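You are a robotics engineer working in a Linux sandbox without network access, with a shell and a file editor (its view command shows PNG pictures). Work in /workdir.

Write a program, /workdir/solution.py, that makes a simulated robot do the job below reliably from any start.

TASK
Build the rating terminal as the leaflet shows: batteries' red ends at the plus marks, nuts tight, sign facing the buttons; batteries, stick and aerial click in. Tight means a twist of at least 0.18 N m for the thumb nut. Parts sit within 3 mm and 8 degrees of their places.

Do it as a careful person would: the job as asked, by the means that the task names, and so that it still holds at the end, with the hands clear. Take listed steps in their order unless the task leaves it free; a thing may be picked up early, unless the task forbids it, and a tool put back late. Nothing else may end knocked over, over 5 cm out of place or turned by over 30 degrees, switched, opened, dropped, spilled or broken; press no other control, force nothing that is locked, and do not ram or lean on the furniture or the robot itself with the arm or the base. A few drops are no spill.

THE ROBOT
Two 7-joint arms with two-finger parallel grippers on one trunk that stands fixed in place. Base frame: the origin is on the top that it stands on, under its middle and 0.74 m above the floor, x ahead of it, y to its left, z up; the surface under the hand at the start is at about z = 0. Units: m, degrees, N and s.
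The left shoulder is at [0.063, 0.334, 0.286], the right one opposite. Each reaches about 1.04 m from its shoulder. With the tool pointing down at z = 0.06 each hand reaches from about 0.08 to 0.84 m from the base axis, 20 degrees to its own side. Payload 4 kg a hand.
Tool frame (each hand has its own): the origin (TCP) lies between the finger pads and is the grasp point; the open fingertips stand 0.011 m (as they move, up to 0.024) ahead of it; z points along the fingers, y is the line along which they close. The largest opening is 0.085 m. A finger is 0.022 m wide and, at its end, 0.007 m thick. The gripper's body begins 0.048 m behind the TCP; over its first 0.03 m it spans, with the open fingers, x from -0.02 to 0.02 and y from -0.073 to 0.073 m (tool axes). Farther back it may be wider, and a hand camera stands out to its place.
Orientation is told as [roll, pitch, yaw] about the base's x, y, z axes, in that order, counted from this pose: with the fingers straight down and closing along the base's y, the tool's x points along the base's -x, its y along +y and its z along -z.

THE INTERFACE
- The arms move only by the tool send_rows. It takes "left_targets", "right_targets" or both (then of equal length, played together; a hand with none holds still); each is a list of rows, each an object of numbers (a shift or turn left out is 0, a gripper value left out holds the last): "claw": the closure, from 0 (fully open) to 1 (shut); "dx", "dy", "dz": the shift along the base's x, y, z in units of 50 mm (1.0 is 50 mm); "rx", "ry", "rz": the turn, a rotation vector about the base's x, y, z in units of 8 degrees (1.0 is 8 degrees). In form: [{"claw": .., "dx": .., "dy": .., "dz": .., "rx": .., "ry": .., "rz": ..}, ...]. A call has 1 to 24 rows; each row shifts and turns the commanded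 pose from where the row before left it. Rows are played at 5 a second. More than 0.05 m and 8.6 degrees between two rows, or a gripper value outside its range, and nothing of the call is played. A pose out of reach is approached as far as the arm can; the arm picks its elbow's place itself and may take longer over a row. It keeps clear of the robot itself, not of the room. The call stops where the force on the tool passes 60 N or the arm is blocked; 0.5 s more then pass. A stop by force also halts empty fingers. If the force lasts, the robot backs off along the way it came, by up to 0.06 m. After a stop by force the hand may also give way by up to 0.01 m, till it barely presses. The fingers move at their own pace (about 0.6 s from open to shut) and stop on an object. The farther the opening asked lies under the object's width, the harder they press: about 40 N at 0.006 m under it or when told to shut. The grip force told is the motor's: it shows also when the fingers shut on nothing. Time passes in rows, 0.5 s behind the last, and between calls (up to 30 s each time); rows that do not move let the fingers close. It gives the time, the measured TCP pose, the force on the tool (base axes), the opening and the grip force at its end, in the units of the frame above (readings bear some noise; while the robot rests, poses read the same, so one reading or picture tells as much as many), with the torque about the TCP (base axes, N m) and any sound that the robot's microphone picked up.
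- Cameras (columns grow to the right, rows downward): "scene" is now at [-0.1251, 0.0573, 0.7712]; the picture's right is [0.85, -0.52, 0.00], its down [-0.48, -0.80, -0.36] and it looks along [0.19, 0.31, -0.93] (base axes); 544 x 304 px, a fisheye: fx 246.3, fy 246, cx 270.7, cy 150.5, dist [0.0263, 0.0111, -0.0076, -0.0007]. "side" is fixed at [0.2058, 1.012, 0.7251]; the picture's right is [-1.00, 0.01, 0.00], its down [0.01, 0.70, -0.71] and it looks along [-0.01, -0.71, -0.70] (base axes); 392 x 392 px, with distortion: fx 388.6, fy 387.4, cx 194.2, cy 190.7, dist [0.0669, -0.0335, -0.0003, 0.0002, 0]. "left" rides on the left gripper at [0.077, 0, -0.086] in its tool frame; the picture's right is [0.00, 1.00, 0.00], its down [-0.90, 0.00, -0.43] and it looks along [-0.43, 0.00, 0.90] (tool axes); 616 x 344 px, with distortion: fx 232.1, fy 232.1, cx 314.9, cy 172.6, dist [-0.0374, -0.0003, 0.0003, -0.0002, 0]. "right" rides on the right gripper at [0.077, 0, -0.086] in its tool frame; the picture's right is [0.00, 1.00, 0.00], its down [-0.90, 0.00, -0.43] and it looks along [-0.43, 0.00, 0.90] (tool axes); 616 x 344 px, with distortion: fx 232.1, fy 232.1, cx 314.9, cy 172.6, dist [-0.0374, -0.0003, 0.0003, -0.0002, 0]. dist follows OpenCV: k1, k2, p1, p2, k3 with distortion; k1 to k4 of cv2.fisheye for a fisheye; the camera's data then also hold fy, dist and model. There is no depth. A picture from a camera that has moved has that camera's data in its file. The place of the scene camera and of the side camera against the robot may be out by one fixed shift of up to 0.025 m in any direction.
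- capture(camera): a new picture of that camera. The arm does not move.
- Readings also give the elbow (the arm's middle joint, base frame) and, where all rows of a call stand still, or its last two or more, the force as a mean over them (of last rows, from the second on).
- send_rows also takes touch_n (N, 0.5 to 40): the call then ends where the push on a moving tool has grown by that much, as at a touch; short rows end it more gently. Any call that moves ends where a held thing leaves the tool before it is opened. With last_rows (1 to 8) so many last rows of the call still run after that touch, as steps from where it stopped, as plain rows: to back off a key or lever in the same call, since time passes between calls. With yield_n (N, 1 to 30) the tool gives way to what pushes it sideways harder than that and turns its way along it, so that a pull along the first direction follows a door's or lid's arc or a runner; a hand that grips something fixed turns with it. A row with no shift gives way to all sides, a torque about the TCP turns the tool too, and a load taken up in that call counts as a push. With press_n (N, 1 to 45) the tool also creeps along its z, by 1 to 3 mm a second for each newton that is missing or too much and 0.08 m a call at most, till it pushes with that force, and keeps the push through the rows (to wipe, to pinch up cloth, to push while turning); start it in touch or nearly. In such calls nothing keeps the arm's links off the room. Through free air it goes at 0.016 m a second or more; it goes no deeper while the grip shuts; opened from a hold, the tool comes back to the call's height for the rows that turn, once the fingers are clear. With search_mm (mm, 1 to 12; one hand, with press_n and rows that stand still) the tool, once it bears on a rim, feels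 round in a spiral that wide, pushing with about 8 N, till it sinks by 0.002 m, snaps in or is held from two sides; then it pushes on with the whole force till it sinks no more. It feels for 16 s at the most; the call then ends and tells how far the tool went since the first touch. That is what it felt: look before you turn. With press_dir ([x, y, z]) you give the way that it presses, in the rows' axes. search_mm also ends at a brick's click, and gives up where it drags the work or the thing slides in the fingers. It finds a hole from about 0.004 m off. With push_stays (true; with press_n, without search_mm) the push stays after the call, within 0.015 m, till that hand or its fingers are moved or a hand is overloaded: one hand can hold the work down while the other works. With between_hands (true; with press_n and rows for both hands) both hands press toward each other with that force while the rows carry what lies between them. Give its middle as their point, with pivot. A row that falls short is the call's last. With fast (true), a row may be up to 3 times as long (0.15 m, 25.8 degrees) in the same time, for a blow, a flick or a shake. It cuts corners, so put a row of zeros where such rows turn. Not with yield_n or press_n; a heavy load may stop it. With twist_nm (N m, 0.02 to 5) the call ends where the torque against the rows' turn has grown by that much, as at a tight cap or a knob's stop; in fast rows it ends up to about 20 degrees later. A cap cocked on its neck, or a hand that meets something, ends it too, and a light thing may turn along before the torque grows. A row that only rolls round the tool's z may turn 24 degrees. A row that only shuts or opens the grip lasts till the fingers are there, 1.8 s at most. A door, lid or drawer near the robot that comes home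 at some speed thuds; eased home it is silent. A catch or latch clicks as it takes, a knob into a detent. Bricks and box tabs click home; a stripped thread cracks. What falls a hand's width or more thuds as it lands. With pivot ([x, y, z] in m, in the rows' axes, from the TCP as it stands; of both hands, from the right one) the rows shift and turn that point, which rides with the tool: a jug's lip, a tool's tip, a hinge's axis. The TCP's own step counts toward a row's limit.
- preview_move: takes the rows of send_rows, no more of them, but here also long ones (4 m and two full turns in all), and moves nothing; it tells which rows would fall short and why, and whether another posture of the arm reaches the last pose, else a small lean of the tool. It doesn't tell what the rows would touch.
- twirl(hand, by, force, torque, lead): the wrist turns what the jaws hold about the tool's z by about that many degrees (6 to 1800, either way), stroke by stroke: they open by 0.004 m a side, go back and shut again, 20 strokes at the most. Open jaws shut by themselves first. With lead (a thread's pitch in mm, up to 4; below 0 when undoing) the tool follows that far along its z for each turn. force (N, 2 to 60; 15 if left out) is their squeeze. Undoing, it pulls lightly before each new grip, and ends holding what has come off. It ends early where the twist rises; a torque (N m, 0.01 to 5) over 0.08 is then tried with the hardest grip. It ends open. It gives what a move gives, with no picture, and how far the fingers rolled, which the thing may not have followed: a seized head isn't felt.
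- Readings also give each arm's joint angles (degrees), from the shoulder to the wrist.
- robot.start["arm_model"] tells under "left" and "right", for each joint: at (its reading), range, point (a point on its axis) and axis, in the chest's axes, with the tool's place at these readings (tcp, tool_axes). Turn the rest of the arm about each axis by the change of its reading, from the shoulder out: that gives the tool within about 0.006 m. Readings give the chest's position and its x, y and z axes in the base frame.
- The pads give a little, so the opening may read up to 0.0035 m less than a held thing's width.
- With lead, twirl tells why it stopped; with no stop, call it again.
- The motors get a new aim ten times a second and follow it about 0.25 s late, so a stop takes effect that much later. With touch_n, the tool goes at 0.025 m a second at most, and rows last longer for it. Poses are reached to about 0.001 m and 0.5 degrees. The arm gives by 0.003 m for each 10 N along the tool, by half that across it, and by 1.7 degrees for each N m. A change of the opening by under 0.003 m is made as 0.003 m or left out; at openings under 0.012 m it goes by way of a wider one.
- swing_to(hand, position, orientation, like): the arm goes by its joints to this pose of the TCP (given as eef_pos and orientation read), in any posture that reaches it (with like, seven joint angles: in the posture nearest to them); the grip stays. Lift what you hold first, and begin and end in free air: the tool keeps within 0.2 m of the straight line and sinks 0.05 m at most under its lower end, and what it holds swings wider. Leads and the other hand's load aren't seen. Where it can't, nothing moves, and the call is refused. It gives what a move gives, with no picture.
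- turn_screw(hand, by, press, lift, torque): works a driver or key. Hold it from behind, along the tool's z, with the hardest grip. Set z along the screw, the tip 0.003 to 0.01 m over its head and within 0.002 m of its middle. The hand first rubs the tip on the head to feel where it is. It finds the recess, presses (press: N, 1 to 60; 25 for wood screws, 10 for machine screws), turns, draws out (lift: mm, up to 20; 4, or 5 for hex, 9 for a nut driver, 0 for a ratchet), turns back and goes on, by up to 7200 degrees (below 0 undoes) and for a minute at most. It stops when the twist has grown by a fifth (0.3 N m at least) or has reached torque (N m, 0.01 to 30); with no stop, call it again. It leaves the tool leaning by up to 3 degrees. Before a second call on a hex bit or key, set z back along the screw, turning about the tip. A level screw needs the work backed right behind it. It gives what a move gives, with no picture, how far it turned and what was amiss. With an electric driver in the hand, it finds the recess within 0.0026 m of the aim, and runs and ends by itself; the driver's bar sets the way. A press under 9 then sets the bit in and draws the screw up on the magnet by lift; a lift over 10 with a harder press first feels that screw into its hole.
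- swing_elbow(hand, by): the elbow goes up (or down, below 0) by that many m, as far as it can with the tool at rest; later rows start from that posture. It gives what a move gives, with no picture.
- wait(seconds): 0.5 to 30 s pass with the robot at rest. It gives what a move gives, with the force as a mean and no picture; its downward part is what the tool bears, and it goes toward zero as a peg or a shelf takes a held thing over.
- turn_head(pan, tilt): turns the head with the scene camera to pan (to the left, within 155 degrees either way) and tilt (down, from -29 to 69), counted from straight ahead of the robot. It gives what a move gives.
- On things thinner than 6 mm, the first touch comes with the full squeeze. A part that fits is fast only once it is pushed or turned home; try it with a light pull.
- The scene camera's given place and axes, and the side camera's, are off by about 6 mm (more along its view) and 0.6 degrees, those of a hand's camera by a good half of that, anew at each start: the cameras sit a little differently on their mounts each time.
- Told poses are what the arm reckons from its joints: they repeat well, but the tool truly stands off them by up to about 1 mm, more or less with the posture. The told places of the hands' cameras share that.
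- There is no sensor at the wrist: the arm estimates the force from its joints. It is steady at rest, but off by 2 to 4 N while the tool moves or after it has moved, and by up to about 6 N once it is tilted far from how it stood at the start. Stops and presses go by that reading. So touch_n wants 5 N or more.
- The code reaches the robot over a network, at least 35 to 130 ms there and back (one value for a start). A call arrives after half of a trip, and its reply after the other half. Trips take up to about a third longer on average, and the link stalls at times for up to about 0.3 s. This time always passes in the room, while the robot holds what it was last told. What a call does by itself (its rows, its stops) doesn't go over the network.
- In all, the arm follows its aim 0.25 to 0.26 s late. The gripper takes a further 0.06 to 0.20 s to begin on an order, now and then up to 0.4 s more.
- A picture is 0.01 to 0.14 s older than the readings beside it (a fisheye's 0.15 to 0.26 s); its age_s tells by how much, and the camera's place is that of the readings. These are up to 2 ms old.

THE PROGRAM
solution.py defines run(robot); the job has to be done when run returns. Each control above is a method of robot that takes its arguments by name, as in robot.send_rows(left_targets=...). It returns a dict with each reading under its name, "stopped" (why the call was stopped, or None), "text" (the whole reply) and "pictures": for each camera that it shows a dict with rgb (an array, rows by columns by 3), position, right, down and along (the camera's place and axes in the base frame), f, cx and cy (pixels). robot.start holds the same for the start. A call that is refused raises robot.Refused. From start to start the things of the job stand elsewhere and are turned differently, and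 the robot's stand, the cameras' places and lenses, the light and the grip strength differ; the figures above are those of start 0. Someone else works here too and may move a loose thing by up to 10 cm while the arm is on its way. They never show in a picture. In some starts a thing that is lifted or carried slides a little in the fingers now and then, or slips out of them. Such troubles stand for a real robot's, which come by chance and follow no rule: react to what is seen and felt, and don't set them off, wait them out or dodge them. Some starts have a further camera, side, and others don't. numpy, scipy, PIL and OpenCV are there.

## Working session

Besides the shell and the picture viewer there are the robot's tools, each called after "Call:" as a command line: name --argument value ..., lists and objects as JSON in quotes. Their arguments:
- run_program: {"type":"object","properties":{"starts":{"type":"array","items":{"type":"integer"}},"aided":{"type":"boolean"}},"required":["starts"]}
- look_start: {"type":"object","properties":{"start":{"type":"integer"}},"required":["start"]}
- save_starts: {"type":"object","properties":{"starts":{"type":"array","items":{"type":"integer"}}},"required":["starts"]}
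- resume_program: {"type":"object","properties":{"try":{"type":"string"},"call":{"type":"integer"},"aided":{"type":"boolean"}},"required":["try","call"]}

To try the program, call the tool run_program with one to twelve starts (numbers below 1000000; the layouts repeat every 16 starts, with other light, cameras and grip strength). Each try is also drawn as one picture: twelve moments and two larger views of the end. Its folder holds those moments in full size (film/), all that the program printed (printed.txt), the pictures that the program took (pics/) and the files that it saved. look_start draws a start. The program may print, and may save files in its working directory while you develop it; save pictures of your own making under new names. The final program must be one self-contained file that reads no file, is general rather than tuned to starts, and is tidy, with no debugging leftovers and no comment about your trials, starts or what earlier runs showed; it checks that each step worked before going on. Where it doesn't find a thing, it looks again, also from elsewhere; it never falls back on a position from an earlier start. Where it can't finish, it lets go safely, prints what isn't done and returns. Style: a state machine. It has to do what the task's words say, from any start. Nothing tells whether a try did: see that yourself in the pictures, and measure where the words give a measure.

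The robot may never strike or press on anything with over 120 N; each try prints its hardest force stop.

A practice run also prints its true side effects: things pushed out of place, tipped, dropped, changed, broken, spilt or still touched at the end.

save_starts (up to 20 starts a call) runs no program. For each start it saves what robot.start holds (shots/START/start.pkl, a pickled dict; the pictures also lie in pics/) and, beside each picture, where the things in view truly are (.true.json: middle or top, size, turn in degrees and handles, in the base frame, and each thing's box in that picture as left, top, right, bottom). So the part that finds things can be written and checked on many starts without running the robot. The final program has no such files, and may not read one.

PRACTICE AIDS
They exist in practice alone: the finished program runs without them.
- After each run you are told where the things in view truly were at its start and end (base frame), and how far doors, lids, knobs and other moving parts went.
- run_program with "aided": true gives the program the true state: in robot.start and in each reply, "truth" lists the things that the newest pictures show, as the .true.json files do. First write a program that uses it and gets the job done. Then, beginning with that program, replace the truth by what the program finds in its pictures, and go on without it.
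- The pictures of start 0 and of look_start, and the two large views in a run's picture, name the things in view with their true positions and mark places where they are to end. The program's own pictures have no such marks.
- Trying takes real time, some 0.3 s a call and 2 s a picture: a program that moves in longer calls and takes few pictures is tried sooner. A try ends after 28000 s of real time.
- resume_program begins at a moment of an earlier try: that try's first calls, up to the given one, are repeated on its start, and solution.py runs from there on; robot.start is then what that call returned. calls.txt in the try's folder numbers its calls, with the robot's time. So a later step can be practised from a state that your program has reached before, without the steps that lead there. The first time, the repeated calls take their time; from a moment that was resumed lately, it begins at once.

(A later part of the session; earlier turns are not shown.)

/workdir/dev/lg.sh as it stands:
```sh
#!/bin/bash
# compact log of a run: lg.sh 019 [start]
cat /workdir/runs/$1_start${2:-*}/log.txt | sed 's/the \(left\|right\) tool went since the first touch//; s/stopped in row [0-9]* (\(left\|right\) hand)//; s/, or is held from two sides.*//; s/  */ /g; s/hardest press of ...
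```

View /tmp/a.png

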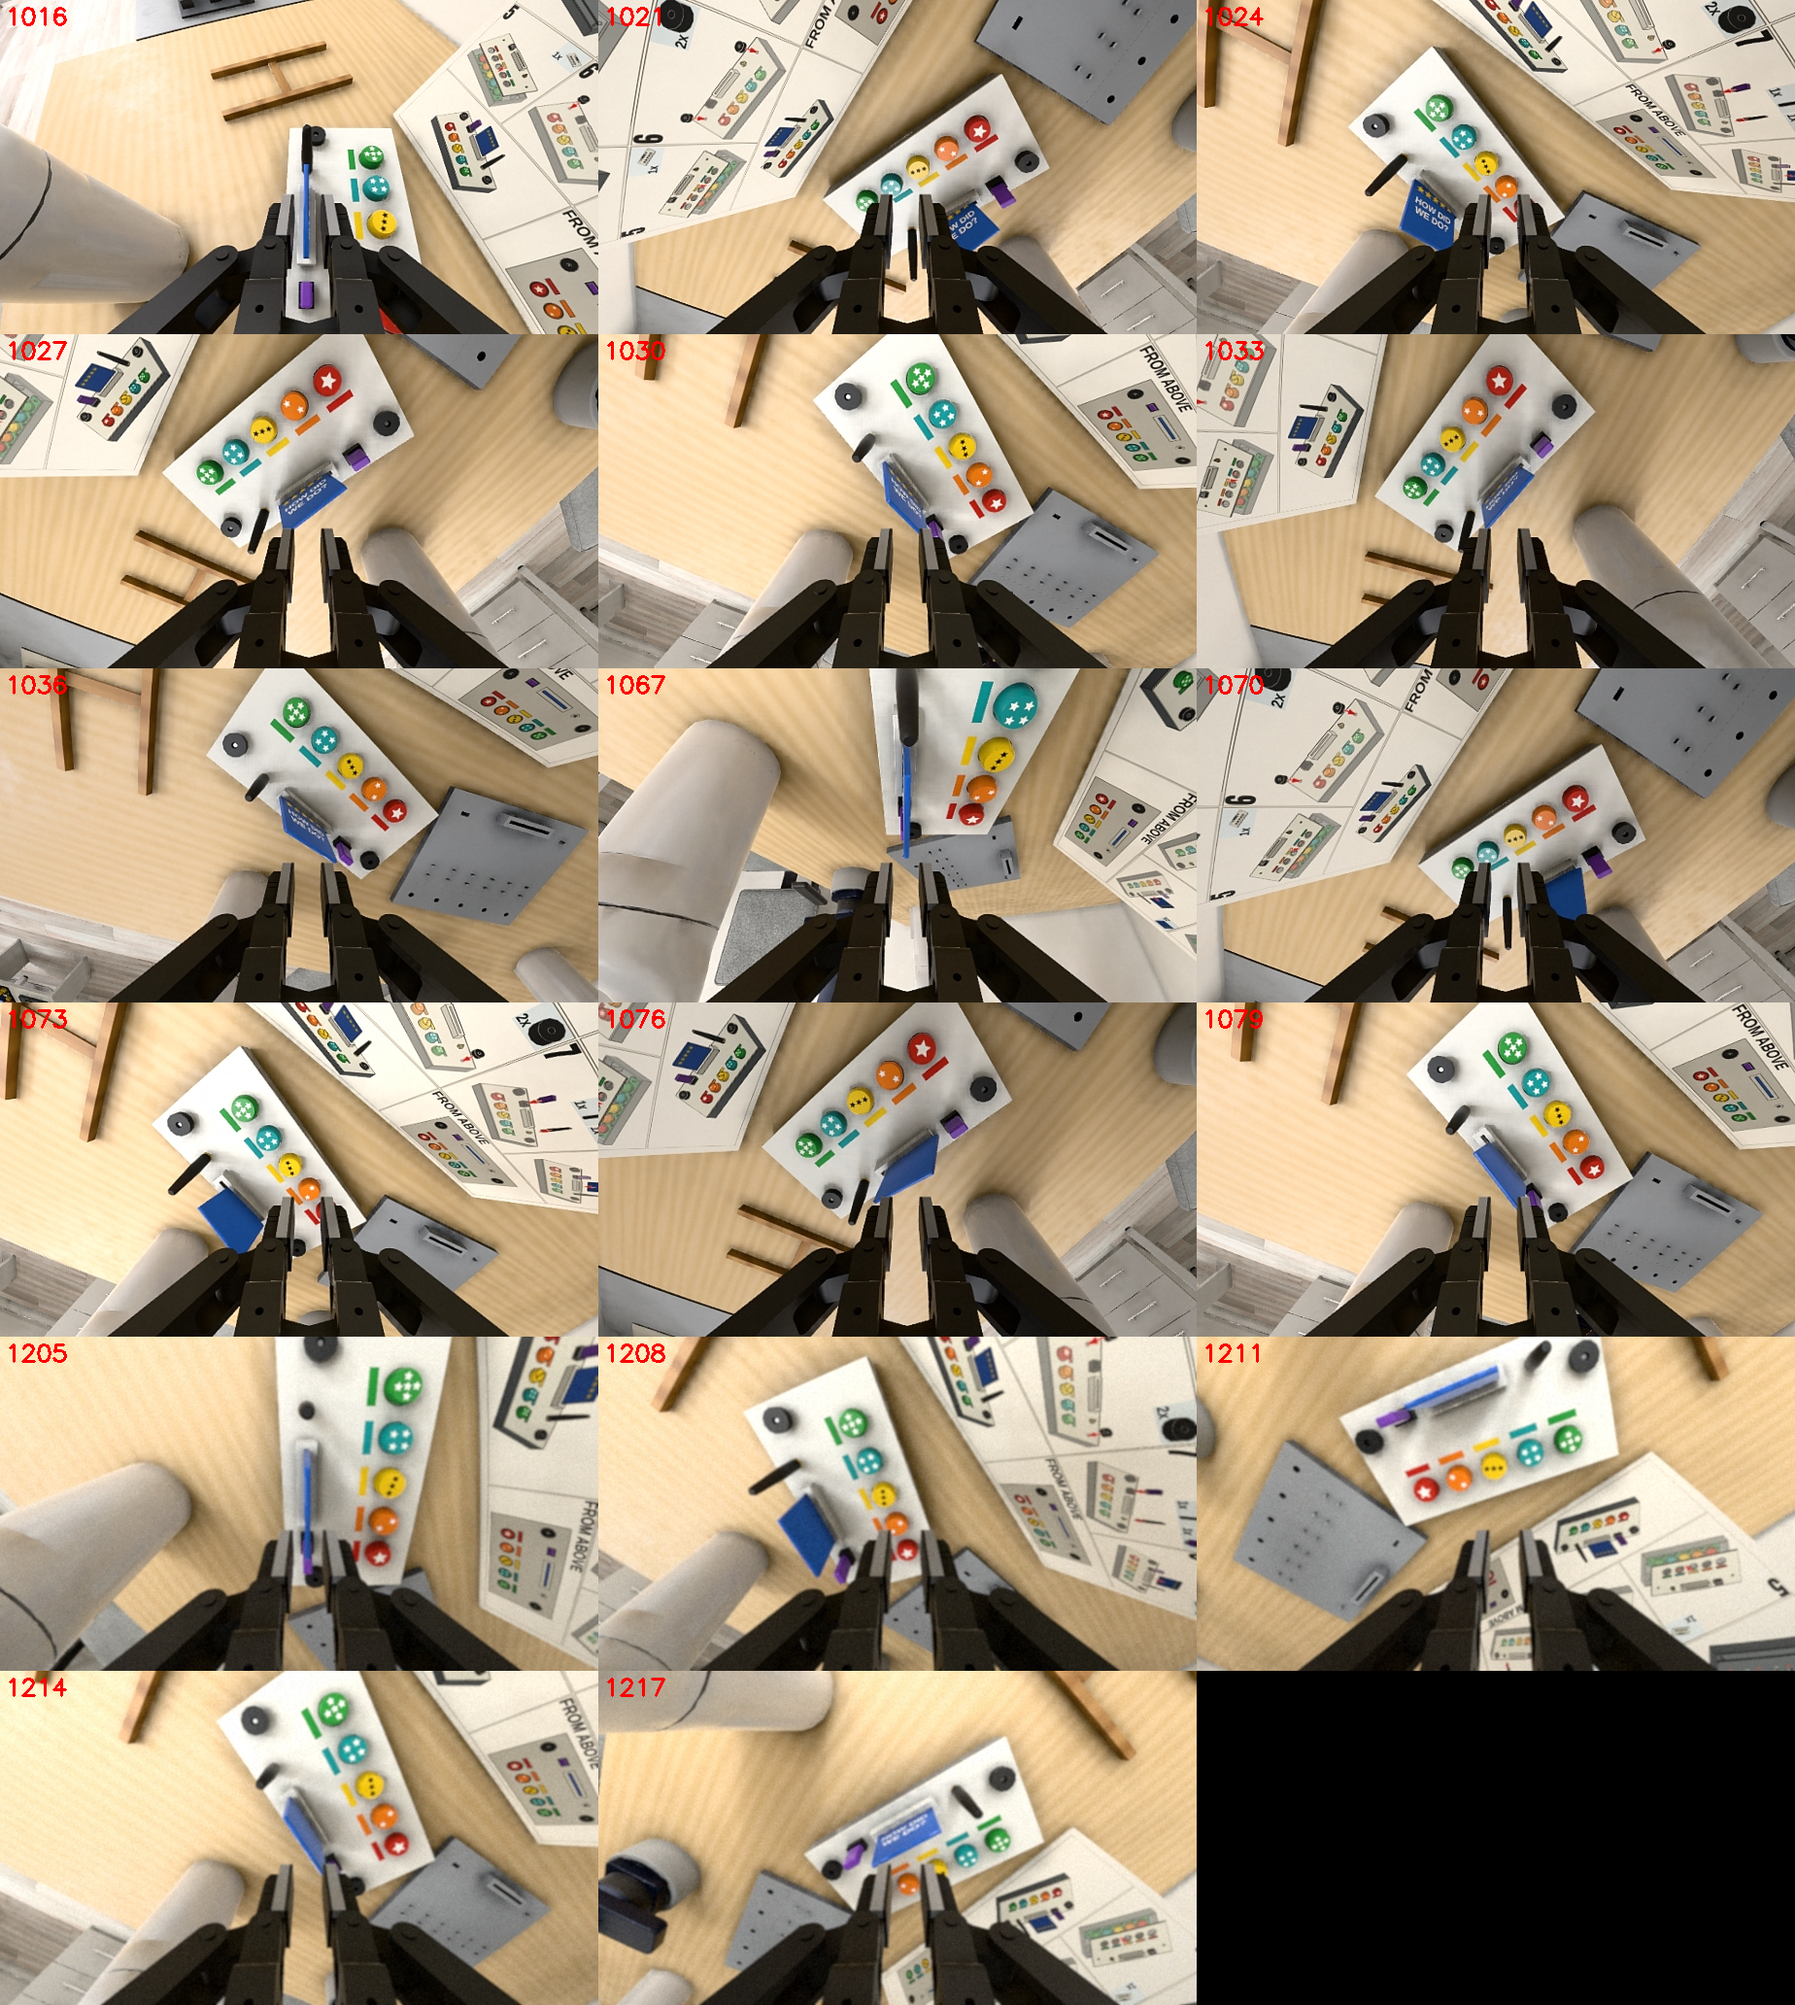

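```bash
cd /workdir; ls runs/038_start58 | head -20; tail -5 runs/038_start58/printed.txt | cut -c1-300;  W=170 dev/lg.sh 038 58 | tail -8; cat src/25_finding.py
```

```text
calls.txt
elbow.txt
film
film.png
log.txt
pics
printed.txt
solution.py
states
The terminal is built.
fitted 15 time 2056.4
 fit#1205 guide q=0.97 d [ 0.2 -0.4 -0. ] [-0. 0. -0.]
 fit#1205 seat q=0.87 d [ 0.1 0.5 -0.3] [-0.1 0.5 0.1]
[1205 t=2036.7] inspect 
 fit#1211 guide q=0.92 d [-0.2 -0.2 -0.2] [-0.1 -0. -0. ]
 fit#1211 seat q=0.75 d [ 1.4 -0.2 -1.1] [-0.8 -1.4 0. ]
 fit#1217 guide q=0.90 d [ 0.1 0.4 -0.2] [-0. -0. 0.]
 fit#1217 seat q=0.92 d [ 0.4 0.2 -2. ] [0.1 0. 0. ]
[1217 t=2050.0] finish 


# --------------------------------------------------------------------------- finding things

CELL = 0.004
GRID = np.stack(np.meshgrid(np.arange(-0.06, 0.7, CELL), np.arange(-0.8, 1.12, CELL), [0.0], indexing="ij"), -1)[:, :, 0]


def lookup(image, pixels, outside):
    pixels = np.asarray(pixels, np.float32)
    return cv2.remap(image, pixels[..., 0], pixels[..., 1], cv2.INTER_LINEAR, borderValue=outside)


class Evidence:
    """What some views show beyond the bodies that are known already."""

    def __init__(self, views, known):
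        self.views, self.known = views, known
        self.depths, self.expected, self.maps = [], [], {}
        for view in views:
            rows, columns = view.rgb.shape[:2]
            pixels = np.stack(np.meshgrid(np.arange(0.5, columns, 2), np.arange(0.5, rows, 2)), -1)
            bodies, rays = known + view.hiding, view.rays(pixels.reshape(-1, 2))
            depth, colour, owner = cast(bodies, view.eye, rays)
            height = np.where(owner < 0, 0, view.eye[2] + np.minimum(depth, 9) * rays[:, 2]).reshape(pixels.shape[:2])
            depth[np.isin(owner, unseen(bodies))] = 0
            depth = cv2.erode(depth.reshape(pixels.shape[:2]).astype(np.float32), np.ones((2, 2), np.uint8))
            self.depths.append(cv2.resize(depth, (columns, rows), interpolation=cv2.INTER_NEAREST))
            self.expected.append(tones(colour.reshape(*pixels.shape[:2], 3).astype(np.float32)))
            self.expected[-1]["black"][np.hypot(*np.gradient(height)) > 0.3 * MM] = 1  # a side may be in deep shade

    def map(self, tone):
        """For each view: 1 where it has the tone unexpectedly, -1 where it lacks it, 0 where that tells nothing."""
        if tone not in self.maps:
            self.maps[tone] = []
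            for view, expected in zip(self.views, self.expected):
                usual = cv2.resize(cv2.dilate(expected[tone], np.ones((3, 3), np.uint8)), view.rgb.shape[1::-1])
                printed = 0.7 * view.tones["white"] if tone in HUES else 0
                if tone == "blue":  # the sign's print blurs to all sorts of colours
                    printed = np.maximum(printed, 1.1 * cv2.dilate(view.tones[tone], np.ones((17, 17), np.uint8)) * view.tones["any"])
                self.maps[tone].append(np.minimum(2 * view.tones[tone] - 1 + printed, 1 - usual).astype(np.float32))
        return self.maps[tone]

    def ballots(self, points, tone):
        """For each view: whether it sees the points, and its vote (-1 to 1) for the tone there."""
        for view, depth, image in zip(self.views, self.depths, self.map(tone)):
            pixels = view.project(points)
            seen = lookup(depth, pixels, 0) > 0.985 * lengths(points - view.eye) - 2 * MM
            yield seen, lookup(image, pixels, 0) * seen

    def votes(self, points, tone):
        """The sum of the views' votes for this tone at each point, and how many see the point."""
        seen, votes = zip(np.zeros((2, *points.shape[:-1])), *self.ballots(points, tone))
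        return np.sum(votes, 0), np.sum(seen, 0)

    def plan(self, tone, z, where):
        """The votes for a tone over the table's grid at height z, within a mask."""
        rows, columns = (slice(hits.min(), hits.max() + 1) for hits in np.nonzero(where))
        total, count = self.votes(GRID[rows, columns] + z * EZ, tone)
        plan = np.zeros(where.shape, np.float32)
        plan[rows, columns] = total / (count + 0.5)
        return plan * where

    def backing(self, shape, poses):
        """For each pose of a small shape: how well (-1 to 1) the views show its paints, and by how many pixels."""
        total, whole = np.zeros((2, len(poses)))
        for tone, points, areas, shows in shape.tinted:
            world = points @ poses[:, :3, :3].transpose(0, 2, 1) + poses[:, None, :3, 3]
            for view, (seen, votes) in zip(self.views, self.ballots(world, tone)):
                eyes = np.einsum("nij,ni->nj", poses[:, :3, :3], view.eye - poses[:, :3, 3])
                facing = np.maximum(eyes @ areas.T - (points * areas).sum(1), 0) * shows[(eyes @ BEARINGS.T).argmax(1)]
                pixels = facing * view.f[0] ** 2 / lengths(view.eye - world) ** 3
                total, whole = total + (pixels * votes).sum(1), whole + (pixels * seen).sum(1)
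        return total / (whole + 20), total

    def cover(self, shape, T):
        """Like backing, for one pose but pixel by pixel."""
        total = whole = 0
        for index, view in enumerate(self.views):
            corners = view.project(carry(T, shape.corners))
            (u0, v0), (u1, v1) = np.clip([corners.min(0), corners.max(0) + 1], 0, view.rgb.shape[1::-1]).astype(int)
            u, v = (axis.ravel() for axis in np.meshgrid(np.arange(u0, u1), np.arange(v0, v1)))
            depth, colour, owner = cast([(shape, T)], view.eye, view.rays(np.c_[u, v]))
            seen = (owner == 0) & (self.depths[index][v, u] > 0.985 * depth - 2 * MM)
            for tone, *_ in shape.tinted:
                painted = seen & (lengths(unit(colour) - unit(PAINTS[tone])) < 1e-3)
                total, whole = total + self.map(tone)[index][v, u] @ painted, whole + painted.sum()
        return total / (whole + 20), total

    def around(self, point, count=3):
        """The same, from the nearest views that have the point in plain sight."""
        sights = sorted((length(point - view.eye), index) for index, view in enumerate(self.views)
                        if lookup(self.depths[index], view.project(point[None, None]), 0) > 0 and view.inside(view.project(point), 12))
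        part = copy.copy(self)
        part.views, part.depths, part.expected = ([items[index] for _, index in sights[:count]]
                                                  for items in (self.views, self.depths, self.expected))
        part.maps = {}
        return part


def table_ends(evidence):
    """How far along y the table's wood is seen to go, to the right and to the left."""
    total, count = evidence.votes(GRID[15:165:3], "any")
    bare = (total < 0).sum(0) > 0.15 * (count > 0).sum(0) + 1
    y = GRID[0, :, 1]
    return y[~bare & (y < -0.3)].max(initial=y[0]), y[~bare & (y > 0.65)].min(initial=y[-1])


def rectangles(plan, size, count):
    """The likeliest level poses (x, y, yaw up to a half turn) of a rectangle of votes that has others around it."""
    reach = int(np.hypot(*size) / 2 / CELL) + 6
    offsets = np.stack(np.meshgrid(*[np.arange(-reach, reach + 1) * CELL] * 2, [0.0], indexing="ij"), -1)[:, :, 0]
    yaws, scores = np.arange(0, 180, 3.0), []
    for yaw in yaws:
        beyond = (np.abs(carry(turn(EZ, -yaw), offsets)[..., :2]) - np.divide(size, 2)).max(-1)
        inside, rim = ramp(-beyond, 0, CELL / 2), np.clip(-beyond / CELL, -1, 1) * (np.abs(beyond) < 4 * CELL)
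        scores.append(cv2.filter2D(plan, -1, inside / inside.sum() / 2 + rim / np.abs(rim).sum(), borderType=cv2.BORDER_CONSTANT))
    scores = np.array(scores)
    for _ in range(count):
        k, i, j = np.unravel_index(scores.argmax(), scores.shape)
        if scores[k, i, j] > 0.35:
            yield level(*GRID[i, j], yaws[k])
        scores[np.abs(wrap(2 * (yaws - yaws[k]))) < 30, max(i - 5, 0):i + 6, max(j - 5, 0):j + 6] = 0


def find_leaflet(evidence, where):
    """The pose of the leaflet's stand, by the straight foot of its sheet."""
    plan = evidence.plan("any", 0, where & (GRID[..., 0] > 0.36))
    plan = np.clip(2.5 * plan + 1.1, -1, 1) * (np.abs(plan) > 0.01)
    for spot in rectangles(plan, (0.43, 0.044), 1):
        return spot if spot[0, 1] > 0 else spot @ turn(EZ, 180)
    return None


def levels(bodies, spot):
    """The heights that something could rest on around a spot."""
    eye = np.r_[spot[:2], 1.0]
    points = np.concatenate([[spot], ring(spot, 0.012, 0.012)[0], ring(spot, 0.024, 0.024)[0]])
    rays = unit(points - eye)
    heights = np.round(1 + cast(bodies, eye, rays)[0] * rays[:, 2], 3)
    values, counts = np.unique(heights[heights < 0.06], return_counts=True)
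    return values[np.argsort(-counts)[:2]] if len(values) else [0.0]


def resting(shape, attitude, spot, z):
    """The pose with this attitude that has the shape's brightest part over spot and its lowest point at z."""
    origin = np.r_[spot[:2], 0] - carry(attitude, shape.tinted[-1][1].mean(0))
    return moved(attitude, np.r_[origin[:2], z - carry(attitude, shape.corners)[:, 2].min()])


class Flat:
    """How a large flat thing is found: by its tone, at one of the heights, within a leeway.

    A thing whose pattern repeats along its length with some pitch is also tried one step to either side.
    Small things that usually stand on it, given as contents with their poses, speak for a pose that has them in view.
    """

    def __init__(self, shape, tone, heights, leeway, pitch=0, contents=()):
        self.shape, self.tone, self.heights, self.leeway, self.contents = shape, tone, heights, leeway, contents
        self.steps = sorted({-pitch, 0, pitch})

    def refine(self, evidence, pose):
        views = evidence.around(carry(pose, self.shape.middle)).views or evidence.views[-2:]
        if any(view.mount is NOMINAL_MOUNT for view in views):  # the views do not agree while their camera's place is not known
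            fits = [fit([view], self.shape, pose, evidence.known, slack((6, 6, 4), (0.5, 0.5, 3)), (12, 10, 8, 6, 5, 4, 3, 3, 2, 2, 1.5))
                    for view in views]
            fits = [(moved(T, (pose[2, 3] - T[2, 3]) * EZ), quality - 0.15) for T, quality in fits]
        else:
            fits = [fit(views, self.shape, pose @ shift(step, 0, 0), evidence.known, self.leeway, (8, 6, 5, 4, 3, 3, 2, 2, 1.5))
                    for step in self.steps]
        pose, quality = max(fits, key=lambda found: found[1])
        return pose, quality + sum(0.1 * max(evidence.backing(shape, [pose] @ home)[0][0], 0) for shape, home in self.contents)

    def near(self, evidence, pose):
        """Its pose if it is about where it was, else None."""
        pose, quality = self.refine(evidence, pose)
        return pose if quality > 0.55 else None

    def find(self, evidence, where):
        """Its pose if it lies within the mask, else None."""
        best, pose = 0.4, None
        for spot in rectangles(evidence.plan(self.tone, self.heights[0] + 0.01, where), (self.shape.hi - self.shape.lo)[:2], 3):
            for z, flip in itertools.product(self.heights, (0, 180)):
                T, quality = self.refine(evidence, spot @ level(0, 0, z, flip))
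                if quality > best:
                    best, pose = quality, T
            if best > 0.55:
                break
        return pose


Finding = collections.namedtuple("Finding", "score merit usual pose")


class Small:
    """How a small painted thing is found.

    rests are the ways it can lie: (axis, degrees about it, how usual that is, mm that it sinks into a hole).
    """

    def __init__(self, shape, rests):
        self.shape = shape
        self.ways = [(turn(EZ, yaw) @ turn(axis, degrees), usual, sum(sunk) * MM) for axis, degrees, usual, *sunk in rests
                     for yaw in ([0] if shape.round.all() and degrees % 180 == 0 else range(0, 360, 15))]

    def traced(self, evidence, pose):
        """The pose shifted to where the views have its edges, and how well they match there."""
        shifts = np.array([(x, y, 0) for x in range(-6, 7) for y in range(-6, 7) if x * x + y * y < 40]) * 1.1 * MM
        matches = [Edges(view, self.shape, pose, evidence.known + view.hiding) for view in evidence.views]
        support = sum(edges.support(pose, shifts) for edges in matches) / (sum(edges.weights.sum() for edges in matches) + 10)
        return moved(pose, shifts[support.argmax()]), support.max()

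    def guesses(self, evidence, spot):
        """The ways of lying near a spot that the views back best, by its paint or by its edges, and how usual they are."""
        ways = [(resting(self.shape, attitude, spot, z - sunk), usual) for z in levels(evidence.known, spot)
                for attitude, usual, sunk in self.ways if z >= sunk]
        poses, usual = (np.array(column) for column in zip(*ways))
        for step, share in ((6 * MM, 0.3), (4 * MM, 0.45), (2 * MM, 0.6)):
            tried = np.array([shift(x * step, y * step, 0) for x in (-1, 0, 1) for y in (-1, 0, 1)])[None] @ poses[:, None]
            scores = evidence.backing(self.shape, tried.reshape(-1, 4, 4))[1].reshape(len(poses), -1)
            if scores.max() <= 0:
                return []
            keep = scores.max(1) > share * scores.max()
            poses, usual = tried[keep, scores.argmax(1)[keep]], usual[keep]
        painted = scores.max(1)[keep] * usual
        traced, supports = zip(*(self.traced(evidence, pose) for pose in poses))
        return ([(traced[k], usual[k]) for k in np.argsort(-usual * supports)[:8]]
                + [(poses[k], usual[k]) for k in {*np.argsort(-painted)[:3], np.lexsort((painted, usual))[-1]}])

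    def credit(self, evidence, pose):
        """What else speaks for a pose, as a factor."""
        return 1

    def confirm(self, evidence, guesses):
        """The best of the guesses after refining them by their edges, and its merit (0 to 1)."""
        def judged(usual, T, quality):
            inner = carry(T, (self.shape.corners + self.shape.middle) / 2)
            if np.mean(np.min([shape.gap(carry(inverse(pose), inner)) for shape, pose in known], 0) < -1.5 * MM) > 0.35:
                return Finding(-np.inf, 0, usual, T)
            share, pixels = evidence.cover(self.shape, T)
            return Finding(usual * pixels * (0.5 + quality) * self.credit(evidence, T), (quality + share) / 2, usual, T)

        views, known = evidence.views, evidence.known
        found = [judged(usual, *fit(views, self.shape, T, known, slack((4, 4, 0.8), (1.5, 1.5, 8)), (4, 3, 3, 2, 2, 1.5)))
                 for T, usual in guesses if views and evidence.backing(self.shape, T[None])[0][0] > -0.2]
        for _, _, usual, T in sorted(found, key=lambda finding: -finding.score)[:2]:
            found.append(judged(usual, *refit(views, self.shape, T, known, slack((2, 2, 0.5), (1, 1, 8)))))
            found.append(judged(0.88 * usual, *fit(views, self.shape, T, known, slack(4, 12), (5, 4, 4, 3, 3, 3, 2, 2, 1.5))))
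        best = max(found, key=lambda finding: finding.score, default=Finding(0, 0, 0, None))
        return best.pose, best.merit

    def at(self, evidence, spot, *more):
        evidence = evidence.around(spot)
        return self.confirm(evidence, self.guesses(evidence, spot) + list(more))

    def near(self, evidence, pose):
        """Its pose if it is about where it was, else None."""
        pose, merit = self.at(evidence, carry(pose, self.shape.tinted[-1][1].mean(0)), (pose, 0.93))
        return pose if merit > 0.45 else None

    def spots(self, evidence, where):
        """The places within the mask that show its paint, the likeliest first."""
        tone, points = self.shape.tinted[-1][:2]
        thinnest, middling, _ = np.sort(np.ptp(points, axis=0))
        size = int(np.clip(0.7 * min(middling, 3 * thinnest) / CELL, 2, 5))
        heights = (0.007, 0.02, 0.033, 0.046)
        plans = np.array([cv2.blur(plan - ~where, (size, size)) * (1 + cv2.GaussianBlur(plan.clip(0), (0, 0), 0.3 * middling / CELL))
                          for plan in (evidence.plan(tone, z, where) for z in heights)])
        for _ in range(6):
            k, i, j = np.unravel_index(plans.argmax(), plans.shape)
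            if plans[k, i, j] > 0:
                yield GRID[i, j] + heights[k] * EZ
            plans[:, max(i - 4, 0):i + 5, max(j - 4, 0):j + 5] = -1

    def find(self, evidence, where):
        """Its pose if it lies within the mask, else None."""
        pose, best = None, 0.35
        for spot in self.spots(evidence, where):
            T, merit = self.at(evidence, spot)
            if merit > best:
                pose, best = T, merit
            if best > 0.6:
                break
        return pose


class Marked(Small):
    """How a flat block is found: of the four poses that have the same outline, the one that has its marks where they show.

    marks(evidence, pose) tells how well they do so.
    """

    def __init__(self, shape, rests, marks):
        super().__init__(shape, rests)
        self.marks = marks

    def look_alikes(self, pose):
        middle = frame(None, self.shape.solids[-1].middle)
        return [pose] + [pose @ middle @ turn(axis, 180) @ inverse(middle) for axis in (EZ, EY, EX)]

    def credit(self, evidence, pose):
        return 1 + 0.1 * max(self.marks(evidence, T) for T in self.look_alikes(pose))

    def levelled(self, pose):
        """The pose put exactly flat on the table, if it is nearly so."""
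        up = max((side * pose[:3, k] for side in SIDES for k in range(3)), key=lambda axis: axis[2])
        if angle(up, EZ) > 4 or carry(pose, self.shape.corners)[:, 2].min() > 2 * MM:
            return pose
        attitude = from_twist(np.r_[0, 0, 0, np.cross(up, EZ)]) @ frame(pose[:3, :3])
        return resting(self.shape, attitude, carry(pose, self.shape.solids[-1].middle), 0)

    def righted(self, evidence, pose):
        poses = self.look_alikes(pose)
        return poses[np.argmax([self.marks(evidence, T) - 0.1 * rank - 0.2 * (T[2, 2] < pose[2, 2] - 1)
                                for rank, T in enumerate(poses)])]

    def confirm(self, evidence, guesses):
        pose, merit = super().confirm(evidence, guesses)
        return pose if pose is None else self.levelled(self.righted(evidence, pose)), merit

    def near(self, evidence, pose):
        found = super().near(evidence, pose)
        return found if found is None else self.righted(evidence, min(self.look_alikes(found), key=lambda T: apart(T, pose)[1]))


def sign_print(evidence, T):
    """How well the views show the sign's yellow stars and its white words on the blue; 0 if none shows its face."""
    total = 0
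    for heights, palest_blue, weight in ((range(58, 70, 2), -0.16, 1), (range(29, 48, 3), -0.36, 0.5)):
        points, votes = carry(T, np.array([[(x, -2.1, z) for x in range(-26, 27, 2)] for z in heights]) * MM), []
        for view, (seen, _) in zip(evidence.views, evidence.ballots(points, "blue")):
            if seen.mean() > 0.5 and seen.any(1).all() and unit(points.mean((0, 1)) - view.eye) @ T[:3, 1] > 0.25:
                red, _, blue = np.moveaxis(view.sample(view.project(points)), -1, 0)
                paleness = np.percentile(np.where(seen, (red - blue) / (blue + 10), -1), 80, axis=1).max()
                votes.append(np.clip(5 * (paleness - palest_blue), -1, 1))
        total += weight * sum(votes) / (len(votes) + 0.1)
    return total


def stick_plug(evidence, T):
    """How well the views show the plug of a stick that lies: by its outline, and by its colour on the bare table."""
    if abs(T[2, 2]) > 0.7:
        return -1.0 * (T[2, 3] < -3 * MM)
    total, count = evidence.votes(carry(T, np.array([[(x, 0, z) for x in (-3, 0, 3) for z in (2, 3.5, 5)]]) * MM), "any")
    tally = np.zeros(2)
    for view in evidence.views:
        edges = Edges(view, STICK, T, evidence.known + view.hiding)
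        edges.weights, edges.crease = 1.0 * (edges.points[:, 2] < 8 * MM), np.ones_like(edges.crease)  # metal: any step counts
        edges.seek(T, 2)
        tally += edges.tally(T)
    return total.sum() / (count.sum() + 3) + (2 * tally[0] - tally[1]) / (tally[1] + 6)
```

```bash
cd /workdir; grep -l "leant" runs/03[3-8]*/log.txt | while read f; do echo $f; grep "leant" $f | cut -c1-170 | head -4; done; sed -n 10,30p runs/038_start60/elbow.txt | cut -c1-150; cat dev/harness.py | head -150
```

```text
runs/034_start19/log.txt
   #1065 1752.8 r 5 {} z 181.3 F [1.6, 0.4, -0.7] w 0.04 0.0 the right forearm leant on something, up to 59 N hardest press of base, trunk or arm so far: 58 N stops so fa
   #1066 1754.1 r 1 {} z 181.3 F [1.4, -0.5, -0.9] w 0.0848 0.0 the right forearm leant on something, up to 32 N hardest press of base, trunk or arm so far: 58 N stops so
   #1067 1755.7 r swing_to {'hand': 'right', 'position': [-0.0278, -0.1547, 0.1813], 'orientation': [0.09999999999999377, 0.5999999999999881, -126.89999999999999], 'like'
runs/035_start19/log.txt
   #282 432.4 r 17 {} z 107.6 F [1.3, 0.1, 1.3] w 0.004 35.9 the right forearm leant on something, up to 18 N
   #283 433.3 r 1 {} z 107.3 F [-0.2, 0.3, 2.8] w 0.004 35.6 the right forearm leant on something, up to 22 N
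   #284 434.1 r 1 {} z 111.2 F [0.0, 0.9, 2.3] w 0.004 36.0 the right forearm leant on something, up to 24 N
   #285 436.0 r 6 {} z 281.0 F [2.2, 0.0, 1.6] w 0.004 35.8 the right forearm leant on something, up to 37 N
runs/035_start20/log.txt
   #261 373.2 r 13 {} z 90.4 F [2.4, 0.9, -0.1] w 0.07 31.9 the right wrist leant on something, up to 33 N stopped in row 13 (right hand): the arm was blocked (hand on so
   #262 374.8 r wait {'seconds': 1} z 90.6 F [2.4, 1.0, -0.1] w 0.07 31.7 the right wrist leant on something, up to 9 N
   #263 376.2 r 4 {} z 130.2 F [2.2, 1.6, -1.7] w 0.07 31.7 the right wrist leant on something, up to 17 N
   #265 377.9 r swing_to {'hand': 'right', 'position': [0.5165018377934899, -0.17269528410460977, 0.1304395589162688], 'orientation': [1.5000000000000004, 44.6, -28.39999
runs/035_start21/log.txt
   #490 716.0 r 6 {} z 79.4 F [-0.7, 1.3, 1.2] w 0.0825 0.0 the right forearm leant on something, up to 44 N hardest press of base, trunk or arm so far: 44 N stopped in r
   #497 721.9 r 3 {} z 94.9 F [-0.1, 2.2, 2.3] w 0.082 0.1 the right forearm leant on something, up to 57 N hardest press of base, trunk or arm so far: 53 N stopped in ro
   #504 727.7 r 3 {} z 94.3 F [1.7, 2.1, 1.1] w 0.082 0.2 the right forearm leant on something, up to 60 N hardest press of base, trunk or arm so far: 57 N stopped in row
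   #511 732.9 r 3 {} z 98.7 F [-0.1, 1.8, 1.3] w 0.082 0.0 the right forearm leant on something, up to 39 N hardest press of base, trunk or arm so far: 57 N stopped in ro
runs/036_start20/log.txt
   #587 829.7 r 13 {} z 103.4 F [1.7, 0.0, 1.0] w 0.082 0.0 the right upper arm leant on something, up to 53 N hardest press of base, trunk or arm so far: 51 N stopped in
   #588 831.0 r 4 {} z 142.7 F [2.0, 0.2, 0.1] w 0.082 0.1 the right upper arm leant on something, up to 12 N hardest press of base, trunk or arm so far: 51 N
   #711 1032.7 r 24 {} z 120.6 F [2.7, -1.1, 0.3] w 0.082 0.1 the right upper arm leant on something, up to 59 N hardest press of base, trunk or arm so far: 55 N stopped 
   #712 1034.0 r 4 {} z 160.0 F [1.7, 0.4, 0.7] w 0.082 0.2 the right upper arm leant on something, up to 18 N hardest press of base, trunk or arm so far: 55 N
runs/038_start60/log.txt
   #23 30.7 r 2 {} z 297.8 F [0.1, -0.4, -1.3] w 0.0852 0.0 the right upper arm leant on something, up to 21 N
   #24 31.5 r 1 {} z 301.7 F [0.9, -1.0, -1.3] w 0.0852 0.1 the right upper arm leant on something, up to 22 N
14 send_rows ('l', [0.0999, 0.386, 0.701], [-49.5, 9.1, 14.4, 92.4, -2.4, 78.8, 4.3]) ('r', [0.0689, -0.3118, 0.7059], [77.8, 2.6, 1.9, 106.4, 12.3, 6
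17 send_rows ('l', [0.1001, 0.3851, 0.701], [-49.5, 9.1, 14.4, 92.4, -2.4, 78.8, 4.3]) ('r', [0.063, -0.3369, 0.7069], [60.8, -0.9, 15.6, 109.9, 9.5, 
19 swing_to ('l', [0.1001, 0.3861, 0.701], [-49.5, 9.1, 14.4, 92.4, -2.4, 78.8, 4.3]) ('r', [0.063, -0.3369, 0.7069], [60.9, -0.9, 15.6, 109.9, 9.6, 6
20 swing_to ('l', [0.1001, 0.3861, 0.701], [-49.5, 9.1, 14.4, 92.4, -2.4, 78.8, 4.3]) ('r', [0.063, -0.3369, 0.7069], [61.0, -0.9, 15.3, 110.1, 10.2, 
21 swing_to ('l', [0.1001, 0.3861, 0.701], [-49.5, 9.1, 14.4, 92.4, -2.4, 78.8, 4.3]) ('r', [0.063, -0.3369, 0.7069], [61.0, -0.9, 15.3, 110.1, 10.2, 
23 send_rows ('l', [0.1001, 0.3861, 0.701], [-49.5, 9.1, 14.4, 92.4, -2.4, 78.8, 4.3]) ('r', [0.035, -0.3772, 0.7032], [56.1, -7.5, 19.2, 116.1, 10.5,
24 send_rows ('l', [0.1, 0.3851, 0.7011], [-49.5, 9.1, 14.4, 92.4, -2.4, 78.8, 4.3]) ('r', [0.036, -0.3761, 0.703], [56.0, -7.4, 18.8, 115.4, 11.2, 62
26 swing_to ('l', [0.0999, 0.3861, 0.7009], [-49.5, 9.1, 14.4, 92.4, -2.4, 78.8, 4.3]) ('r', [0.0299, -0.3698, 0.7039], [46.4, -6.9, 10.5, 115.3, 9.6,
27 swing_to ('l', [0.0999, 0.3851, 0.7009], [-49.5, 9.1, 14.4, 92.4, -2.4, 78.8, 4.3]) ('r', [0.02, -0.3562, 0.7041], [26.2, -6.3, -7.2, 114.8, 6.8, 6
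28 swing_to ('l', [0.0999, 0.3851, 0.7009], [-49.5, 9.1, 14.4, 92.4, -2.4, 78.8, 4.3]) ('r', [0.015, -0.348, 0.7041], [14.7, -6.3, -17.3, 114.5, 5.3, 
30 send_rows ('l', [0.0999, 0.3851, 0.7009], [-49.5, 9.1, 14.4, 92.4, -2.4, 78.8, 4.3]) ('r', [0.1791, -0.319, 0.6892], [7.9, 16.8, -15.7, 83.2, 4.6, 
31 send_rows ('l', [0.1001, 0.386, 0.7009], [-49.5, 9.1, 14.4, 92.4, -2.4, 78.8, 4.3]) ('r', [0.1779, -0.3191, 0.6891], [8.0, 16.6, -15.8, 83.3, 4.6, 
33 send_rows ('l', [0.1089, 0.4059, 0.6972], [-53.6, 12.3, 5.6, 95.1, -12.4, 67.1, 63.7]) ('r', [0.1779, -0.3191, 0.6891], [8.0, 16.6, -15.7, 83.3, 4.
36 send_rows ('l', [0.0089, 0.296, 0.7019], [-38.6, -8.2, -7.1, 116.5, -8.1, 61.6, 34.9]) ('r', [0.1788, -0.319, 0.689], [8.0, 16.7, -15.7, 83.3, 4.6,
38 swing_to ('l', [0.0021, 0.3109, 0.7021], [-23.5, -8.5, 5.9, 116.8, -5.7, 61.2, 31.8]) ('r', [0.178, -0.3189, 0.6889], [8.0, 16.6, -15.7, 83.3, 4.6,
39 swing_to ('l', [-0.008, 0.331, 0.7008], [-4.3, -9.6, 21.8, 117.2, -1.9, 61.0, 27.1]) ('r', [0.178, -0.3189, 0.6889], [8.0, 16.6, -15.7, 83.3, 4.6, 
41 send_rows ('l', [-0.0151, 0.3438, 0.7001], [6.1, -10.1, -13.9, 117.6, 1.9, 61.0, -20.7]) ('r', [0.178, -0.3189, 0.6889], [8.0, 16.6, -15.7, 83.3, 4
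43 swing_to ('l', [-0.0059, 0.3638, 0.7001], [23.3, -10.1, 0.0, 118.0, 5.4, 61.2, -25.4]) ('r', [0.1789, -0.319, 0.6889], [8.0, 16.6, -15.7, 83.3, 4.6
44 swing_to ('l', [0.0049, 0.386, 0.699], [41.6, -11.0, 14.7, 118.4, 9.3, 61.8, -30.4]) ('r', [0.1782, -0.319, 0.6889], [8.0, 16.6, -15.7, 83.3, 4.6, 
46 send_rows ('l', [-0.0182, 0.431, 0.687], [49.8, -17.5, -14.5, 122.4, 6.9, 69.4, -65.8]) ('r', [0.1789, -0.3188, 0.689], [8.0, 16.7, -15.7, 83.3, 4.
48 swing_to ('l', [-0.059, 0.4079, 0.682], [30.9, -19.4, -26.0, 122.0, 1.6, 68.9, -56.4]) ('r', [0.1789, -0.3188, 0.689], [8.0, 16.7, -15.7, 83.3, 4.6

# ======================= dev harness (not part of the final program)
import pickle, sys, types, io, os, glob, time
_G=globals(); _m=types.ModuleType('sol'); _m.__dict__.update(_G); sys.modules['sol']=_m
for _v in list(_G.values()):
    if isinstance(_v,type) and _v.__module__==__name__: _v.__module__='sol'
np.set_printoptions(precision=2,suppress=True,linewidth=200)
_LOG=open('log.txt','w')
_ELB=open('elbow.txt','w')
def log(*a): print(*a,file=_LOG,flush=True)
def _consts():
    c={}
    for k,v in _G.items():
        if isinstance(v,(Shape,Flat,Small,Kind)) or k in ("stick_plug","sign_print"): c[k]=v
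    return c
class _Spy:
    def __init__(s,r): s._r=r; s.start=r.start; s.Refused=r.Refused; s.n=0; s.t=r.start['time']; s.last=None; s.j={}; s.bad=0; s.truth=r.start.get('truth')
    def __getattr__(s,name):
        def f(**k):
            s.n+=1
            try: r=getattr(s._r,name)(**k)
            except s.Refused as e: log('   REFUSED',name,e); raise
            s.t=r.get('time',s.t)
            s.j={a:r.get(a+'_joint angles',s.j.get(a)) for a in('left','right')}
            if name not in('capture','preview_move'): print(s.n,name,*[(a[0],r[a+'_elbow'],s.j[a]) for a in ('left','right')],file=_ELB,flush=True)
            if r.get('truth'): s.truth=r['truth']
            if name=='capture': s.last=s.n; return r
            extra=[l for l in r['text'].split('\n') if l and not l.startswith(('stops so far','left joints','right joints','left_','right_','chest','head','time','truth','every row'))]
            extra=[l.split(';')[0].replace('the force on the tool changed by as much as was asked','TOUCH') if 'as was asked' in l else l for l in extra]
            opt={a:b for a,b in k.items() if not a.endswith('targets') and a!='press_dir'}
            h=k.get('hand') or ('left' if 'left_targets' in k else 'right')
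            rows=k.get(h+'_targets',[]); claw=rows and 'claw' in rows[-1]
            if name=='preview_move':
                s.bad+=bool(extra)
                if extra and s.bad%10==1: log(f'   #{s.n} preview({s.bad})',str(extra)[str(extra).find('('):][:90],s.j.get(h))
            elif name=='swing_to' and not extra: log(f'   #{s.n} swing {h[0]}',np.round(k['like']),np.round(np.array(s.j[h])-k['like']),np.round((np.array(r[h+'_eef_pos'])-k['position'])*1e3,1))
            elif name=='twirl': log(f'   #{s.n} twirl',round(k['by']),'z',r[h+'_eef_pos'][2],*extra,s.j[h])
            elif _STATE=='tighten' and not extra: print(round(r[h+'_torque'][2],2),end=' ',file=_LOG)
            elif extra or (opt and _STATE!='pick') or (claw and rows[-1]['claw']>.99) or VERBOSE:
                log(f'   #{s.n} {s.t} {h[0]} {name if name!="send_rows" else len(rows)}',opt,'z',round(r[h+'_eef_pos'][2]*1e3,1),'F',r[h+'_wrist_force'],*([np.array(r[h+'_eef_pos'][:2])*1e3,'M',r[h+'_torque']] if VERBOSE else []),'w',r[h+'_grip_width'],r[h+'_grasp_force'],*extra,*([r[h+'_joint angles']] if VERBOSE else []))
            return r
        return f
def _save(job,state):
    if state.__name__ not in SAVE: return
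    ids={id(v):k for k,v in _consts().items()}; ids[id(job.robot)]='ROBOT'
    class P(pickle.Pickler):
        def persistent_id(s,o): return ids.get(id(o))
    os.makedirs('states',exist_ok=True)
    tones={id(v):v.__dict__.pop('tones',None) for v in job.views}
    for v in job.views: v.rgb=v.rgb.astype(np.uint8)
    P(open(f'states/{job.robot.n:04d}_{state.__name__}.pkl','wb')).dump((job,state.__name__,job.robot.n))
    for v in job.views:
        v.rgb=v.rgb.astype(np.float32)
        if tones[id(v)] is not None: v.tones=tones[id(v)]
def _load(path,robot):
    c=dict(_consts(),ROBOT=robot)
    class U(pickle.Unpickler):
        def persistent_load(s,k): return c[k]
        def find_class(s,m,n): n={'Printed':'Marked'}.get(n,n); return _G[n] if n in _G and m=='sol' else super().find_class(m,n)
    job,name,n=U(open(path,'rb')).load()
    for v in job.views: v.rgb=v.rgb.astype(np.float32); v.__dict__.setdefault('in_the_way',v.__dict__.get('other_arm'))
    job.left.other,job.right.other=job.right,job.left; job.set_parking(); [a.__dict__.setdefault("barred",[]) for a in job.arms]; [t.__dict__.setdefault('searches',0) for t in job.things]
    return job,name,n
SAVE=('drag_case','draw_out','survey','calibrate','find_parts','choose','pick','align','insert','tighten','release','finish','inspect','recover','push_home')
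_fit=fit; _refit=refit; _SPY=None; _STATE=''
def refit(views,shape,T,others,leeway,about=None):
    T2,q=_refit(views,shape,T,others,leeway,about)
    A=about if about is not None else frame(None,carry(T,shape.middle)); d=to_twist(inverse(A)@T2@inverse(T)@A)
    if _SPY and not sys._getframe(1).f_code.co_name=="confirm": log(f'     fit#{_SPY.last} {"held" if about is not None else "seat" if leeway is SETTLED else "guide"} q={q:.2f} d',np.round(d[:3]*1e3,1),np.round(np.degrees(d[3:]),1))
    return T2,q
_travel=Arm.travel
def _tr(s,goal,bodies,load=np.zeros((0,4)),onward=()):
    try: _travel(s,goal,bodies,load,onward)
    except NoWay as e:
        if _SPY and 'no way' in str(e):
            ws=list(itertools.islice(s.ways(s.aim,goal,np.concatenate([hand_balls(round(s.width,3)),load]),bodies),13))
            if getattr(s,'_nw',None)!=_SPY.n: log('     noway',s.side,len(ws),'ways',s.aim[:3,3],round(heading(s.aim)[0]),'->',goal[:3,3],round(heading(goal)[0]),np.array(s.postures([s.aim,goal])).T.ravel(),np.round(s.read('joint angles')))
            s._nw=_SPY.n; os.makedirs('states',exist_ok=True); pickle.dump((s.side,s.aim,goal,[T for _,T in bodies],load,list(onward),dict(s.readings,pictures=0)),open(f'states/{_SPY.n:04d}_noway.pk','wb'))
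        raise
Arm.travel=_tr
def _truth(job,t):
    if t is None or t.pose is None: return ''
    c=carry(t.pose,t.shape.middle); s=f'{c*1e3} tip{angle(t.pose[:3,2],EZ):.0f}'
    tr=job.robot.truth
    if tr:
        x=min(tr,key=lambda x:length(c-x['centre'])); s+=f' | {x["name"]} {np.round((x["centre"]-c)*1e3,1)} t{x["tilt"]}'
    return s
def run(robot):
    global _SPY,_STATE
    _SPY=spy=_Spy(robot)
    if RESUME and robot.start['time']>0:
        job,name,spy.n=_load(RESUME,spy); state=getattr(job,name); job.left.readings.update({k:v for k,v in robot.start.items() if k!='pictures'})
        fresh=parts_list(job.case)
        for k,v in Job(spy).__dict__.items(): job.__dict__.setdefault(k,v)
        for t in job.things: t.__dict__.setdefault('last_seen',None)
        if job.arm is None: job.arm=job.right
        for a,b in zip(job.things[2:],fresh):
            a.kind,a.finder,a.shape,a.home=b.kind,b.finder,b.shape,b.home; a.seat[:3,3]=b.seat[:3,3]
    else:
        job=Job(spy); state=job.rise
    _JOB[:]=[job]
    while state is not None:
        _STATE=state.__name__; _save(job,state); t0=time.process_time()
        if STOP(job,state): break
        if _STATE not in('choose','bring','align'): log(f'[{spy.n} t={spy.t}] {_STATE}',job.part.name if job.part and _STATE in('approach','seek') else '',_truth(job,job.part) if _STATE in('pick',) else '',f'short {job.short()*1e3:.1f}' if _STATE in('insert','release','tighten') and job.held is not None else '')
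        if _STATE=='pick': m=job.move; log('     move',m.arm.side,'seat' if np.allclose(m.goal,job.seat(job.part)) else f'STAGE {m.goal[:3,3]*1e3}',f'cost {m.cost:.1f} tilt {angle(m.pick.tool[:3,2],-EZ):.0f},{angle(m.place.tool[:3,2],-EZ):.0f} open {m.pick.opening*1e3:.0f},{m.place.opening*1e3:.0f}',np.array(m.arm.postures([m.place.tool])).ravel())
        c0=job.case.pose
        f0=job.failed; state=job.step(state)
        if job.failed is not f0 and job.failed: log('  !! SETBACK',job.failed)
        if _STATE=='drag_case': log('     drag',job.arm.side,(job.case.pose-c0)[:2,3]*1e3,round(wrap(yaw_of(job.case.pose)-yaw_of(c0)),1),'room',round(job.spare_room(c0),3),round(job.spare_room(job.case.pose),3))
        if _STATE=='find_parts':
            for t in job.things: log('    ',t.name,_truth(job,t))
        if _STATE=='calibrate':
            for a in job.arms: d=to_twist(inverse(NOMINAL_MOUNT)@a.mount); log('    ',a.side,d[:3]*1e3,np.degrees(d[3:]),a.offset*1e3)
        if time.process_time()-t0>4: log(f'     cpu {time.process_time()-t0:.0f}')
    print('fitted',sum(t.fitted for t in job.parts),'time',spy.t)
ONLY=(); _JOB=[]; _bring=Job.bring; _release=Job.release; _tighten=Job.tighten; _p2c=Arm.press_to_click; _choose=Job.choose
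def _left(job): return job.part is not None and getattr(job.part,'dropped',0)<DROP(job)
def bring(job):
    t=job.part; arm=job.arm
    if _left(job) and getattr(t,'armed',True):
        t.dropped=getattr(t,'dropped',0)+1; t.armed=False; t.t0=job.robot.n; job.misfits=0
        rng=np.random.default_rng(int(abs(job.case.pose[0,3])*1e7)+job.parts.index(t)*10+t.dropped)
        t.__dict__.setdefault('origin',t.centre); u=np.clip(rng.uniform(-.25,1.25),0,1); c=t.origin*(1-u)+carry(job.seat(t),t.shape.middle)*u
        now=carry(arm.pose@job.held,t.shape.middle); goal=moved(arm.aim,(c-now)*(1,1,0)+rng.normal(size=3)*(.006,.006,0)+(0,0,rng.uniform(-.02,.0)))
        with contextlib.suppress(Setback): job.go(moved(goal,(0,0,max(0,.062-carry(goal@job.held,t.shape.corners)[:,2].min())*(u>.5))))
        log('  ** DROP',t.name,arm.pose[:3,3]*1e3)
        arm.grip(arm.width+.012); job.robot.wait(seconds=.5); arm.grip(0); raise Setback('forced drop')
    return _bring(job)
def _again(job):
    t=job.part; log(f'  ** CYCLE ok {t.name} tries {t.tries} calls {job.robot.n-getattr(t,"t0",0)}')
    if not _left(job) or job.arm.clicked: return None
    job.arm.line(moved(job.arm.aim,.05*EZ),.01); t.tries=0; t.armed=True; return job.bring
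def release(job): return (getattr(job.part,'dropped',0) and _again(job)) or _release(job)
def tighten(job): return (getattr(job.part,'dropped',0) and _again(job)) or _tighten(job)
def _p(arm):
    if not (_JOB and _STATE=='insert' and _left(_JOB[0])): _p2c(arm)
def choose(job):
    if ONLY: job.parts=[t for t in job.parts if t.name in ONLY]
    t=next((t for t in job.parts if not t.fitted),None)
    if t is not None and getattr(t,'dropped',0) and t.tries>PATIENCE-2 and job.held is None:
        log('  ** CYCLE FAILED',t.name); t.fitted=t.inspected=True
    return _choose(job)
Job.bring,Job.release,Job.tighten,Job.choose,Arm.press_to_click=bring,release,tighten,choose,_p
_sd=Job.set_down; _lg=Job.let_go
def _tt(job,tag):
    x=min(job.robot.truth or [{'centre':0}],key=lambda x:length(carry(job.goal,job.part.shape.middle)-x['centre']))
    if 'name' in x: log('     ~',tag,x['name'],np.round((x['centre']-carry(job.goal,job.part.shape.middle))*1e3,1),'t',x['tilt'],'goal',job.goal[:3,3]*1e3,round(angle(job.goal[:3,2],EZ)))
def let_go(job,opening):
    if _STATE!='set_down' or job.robot.truth is None: return _lg(job,opening)
```

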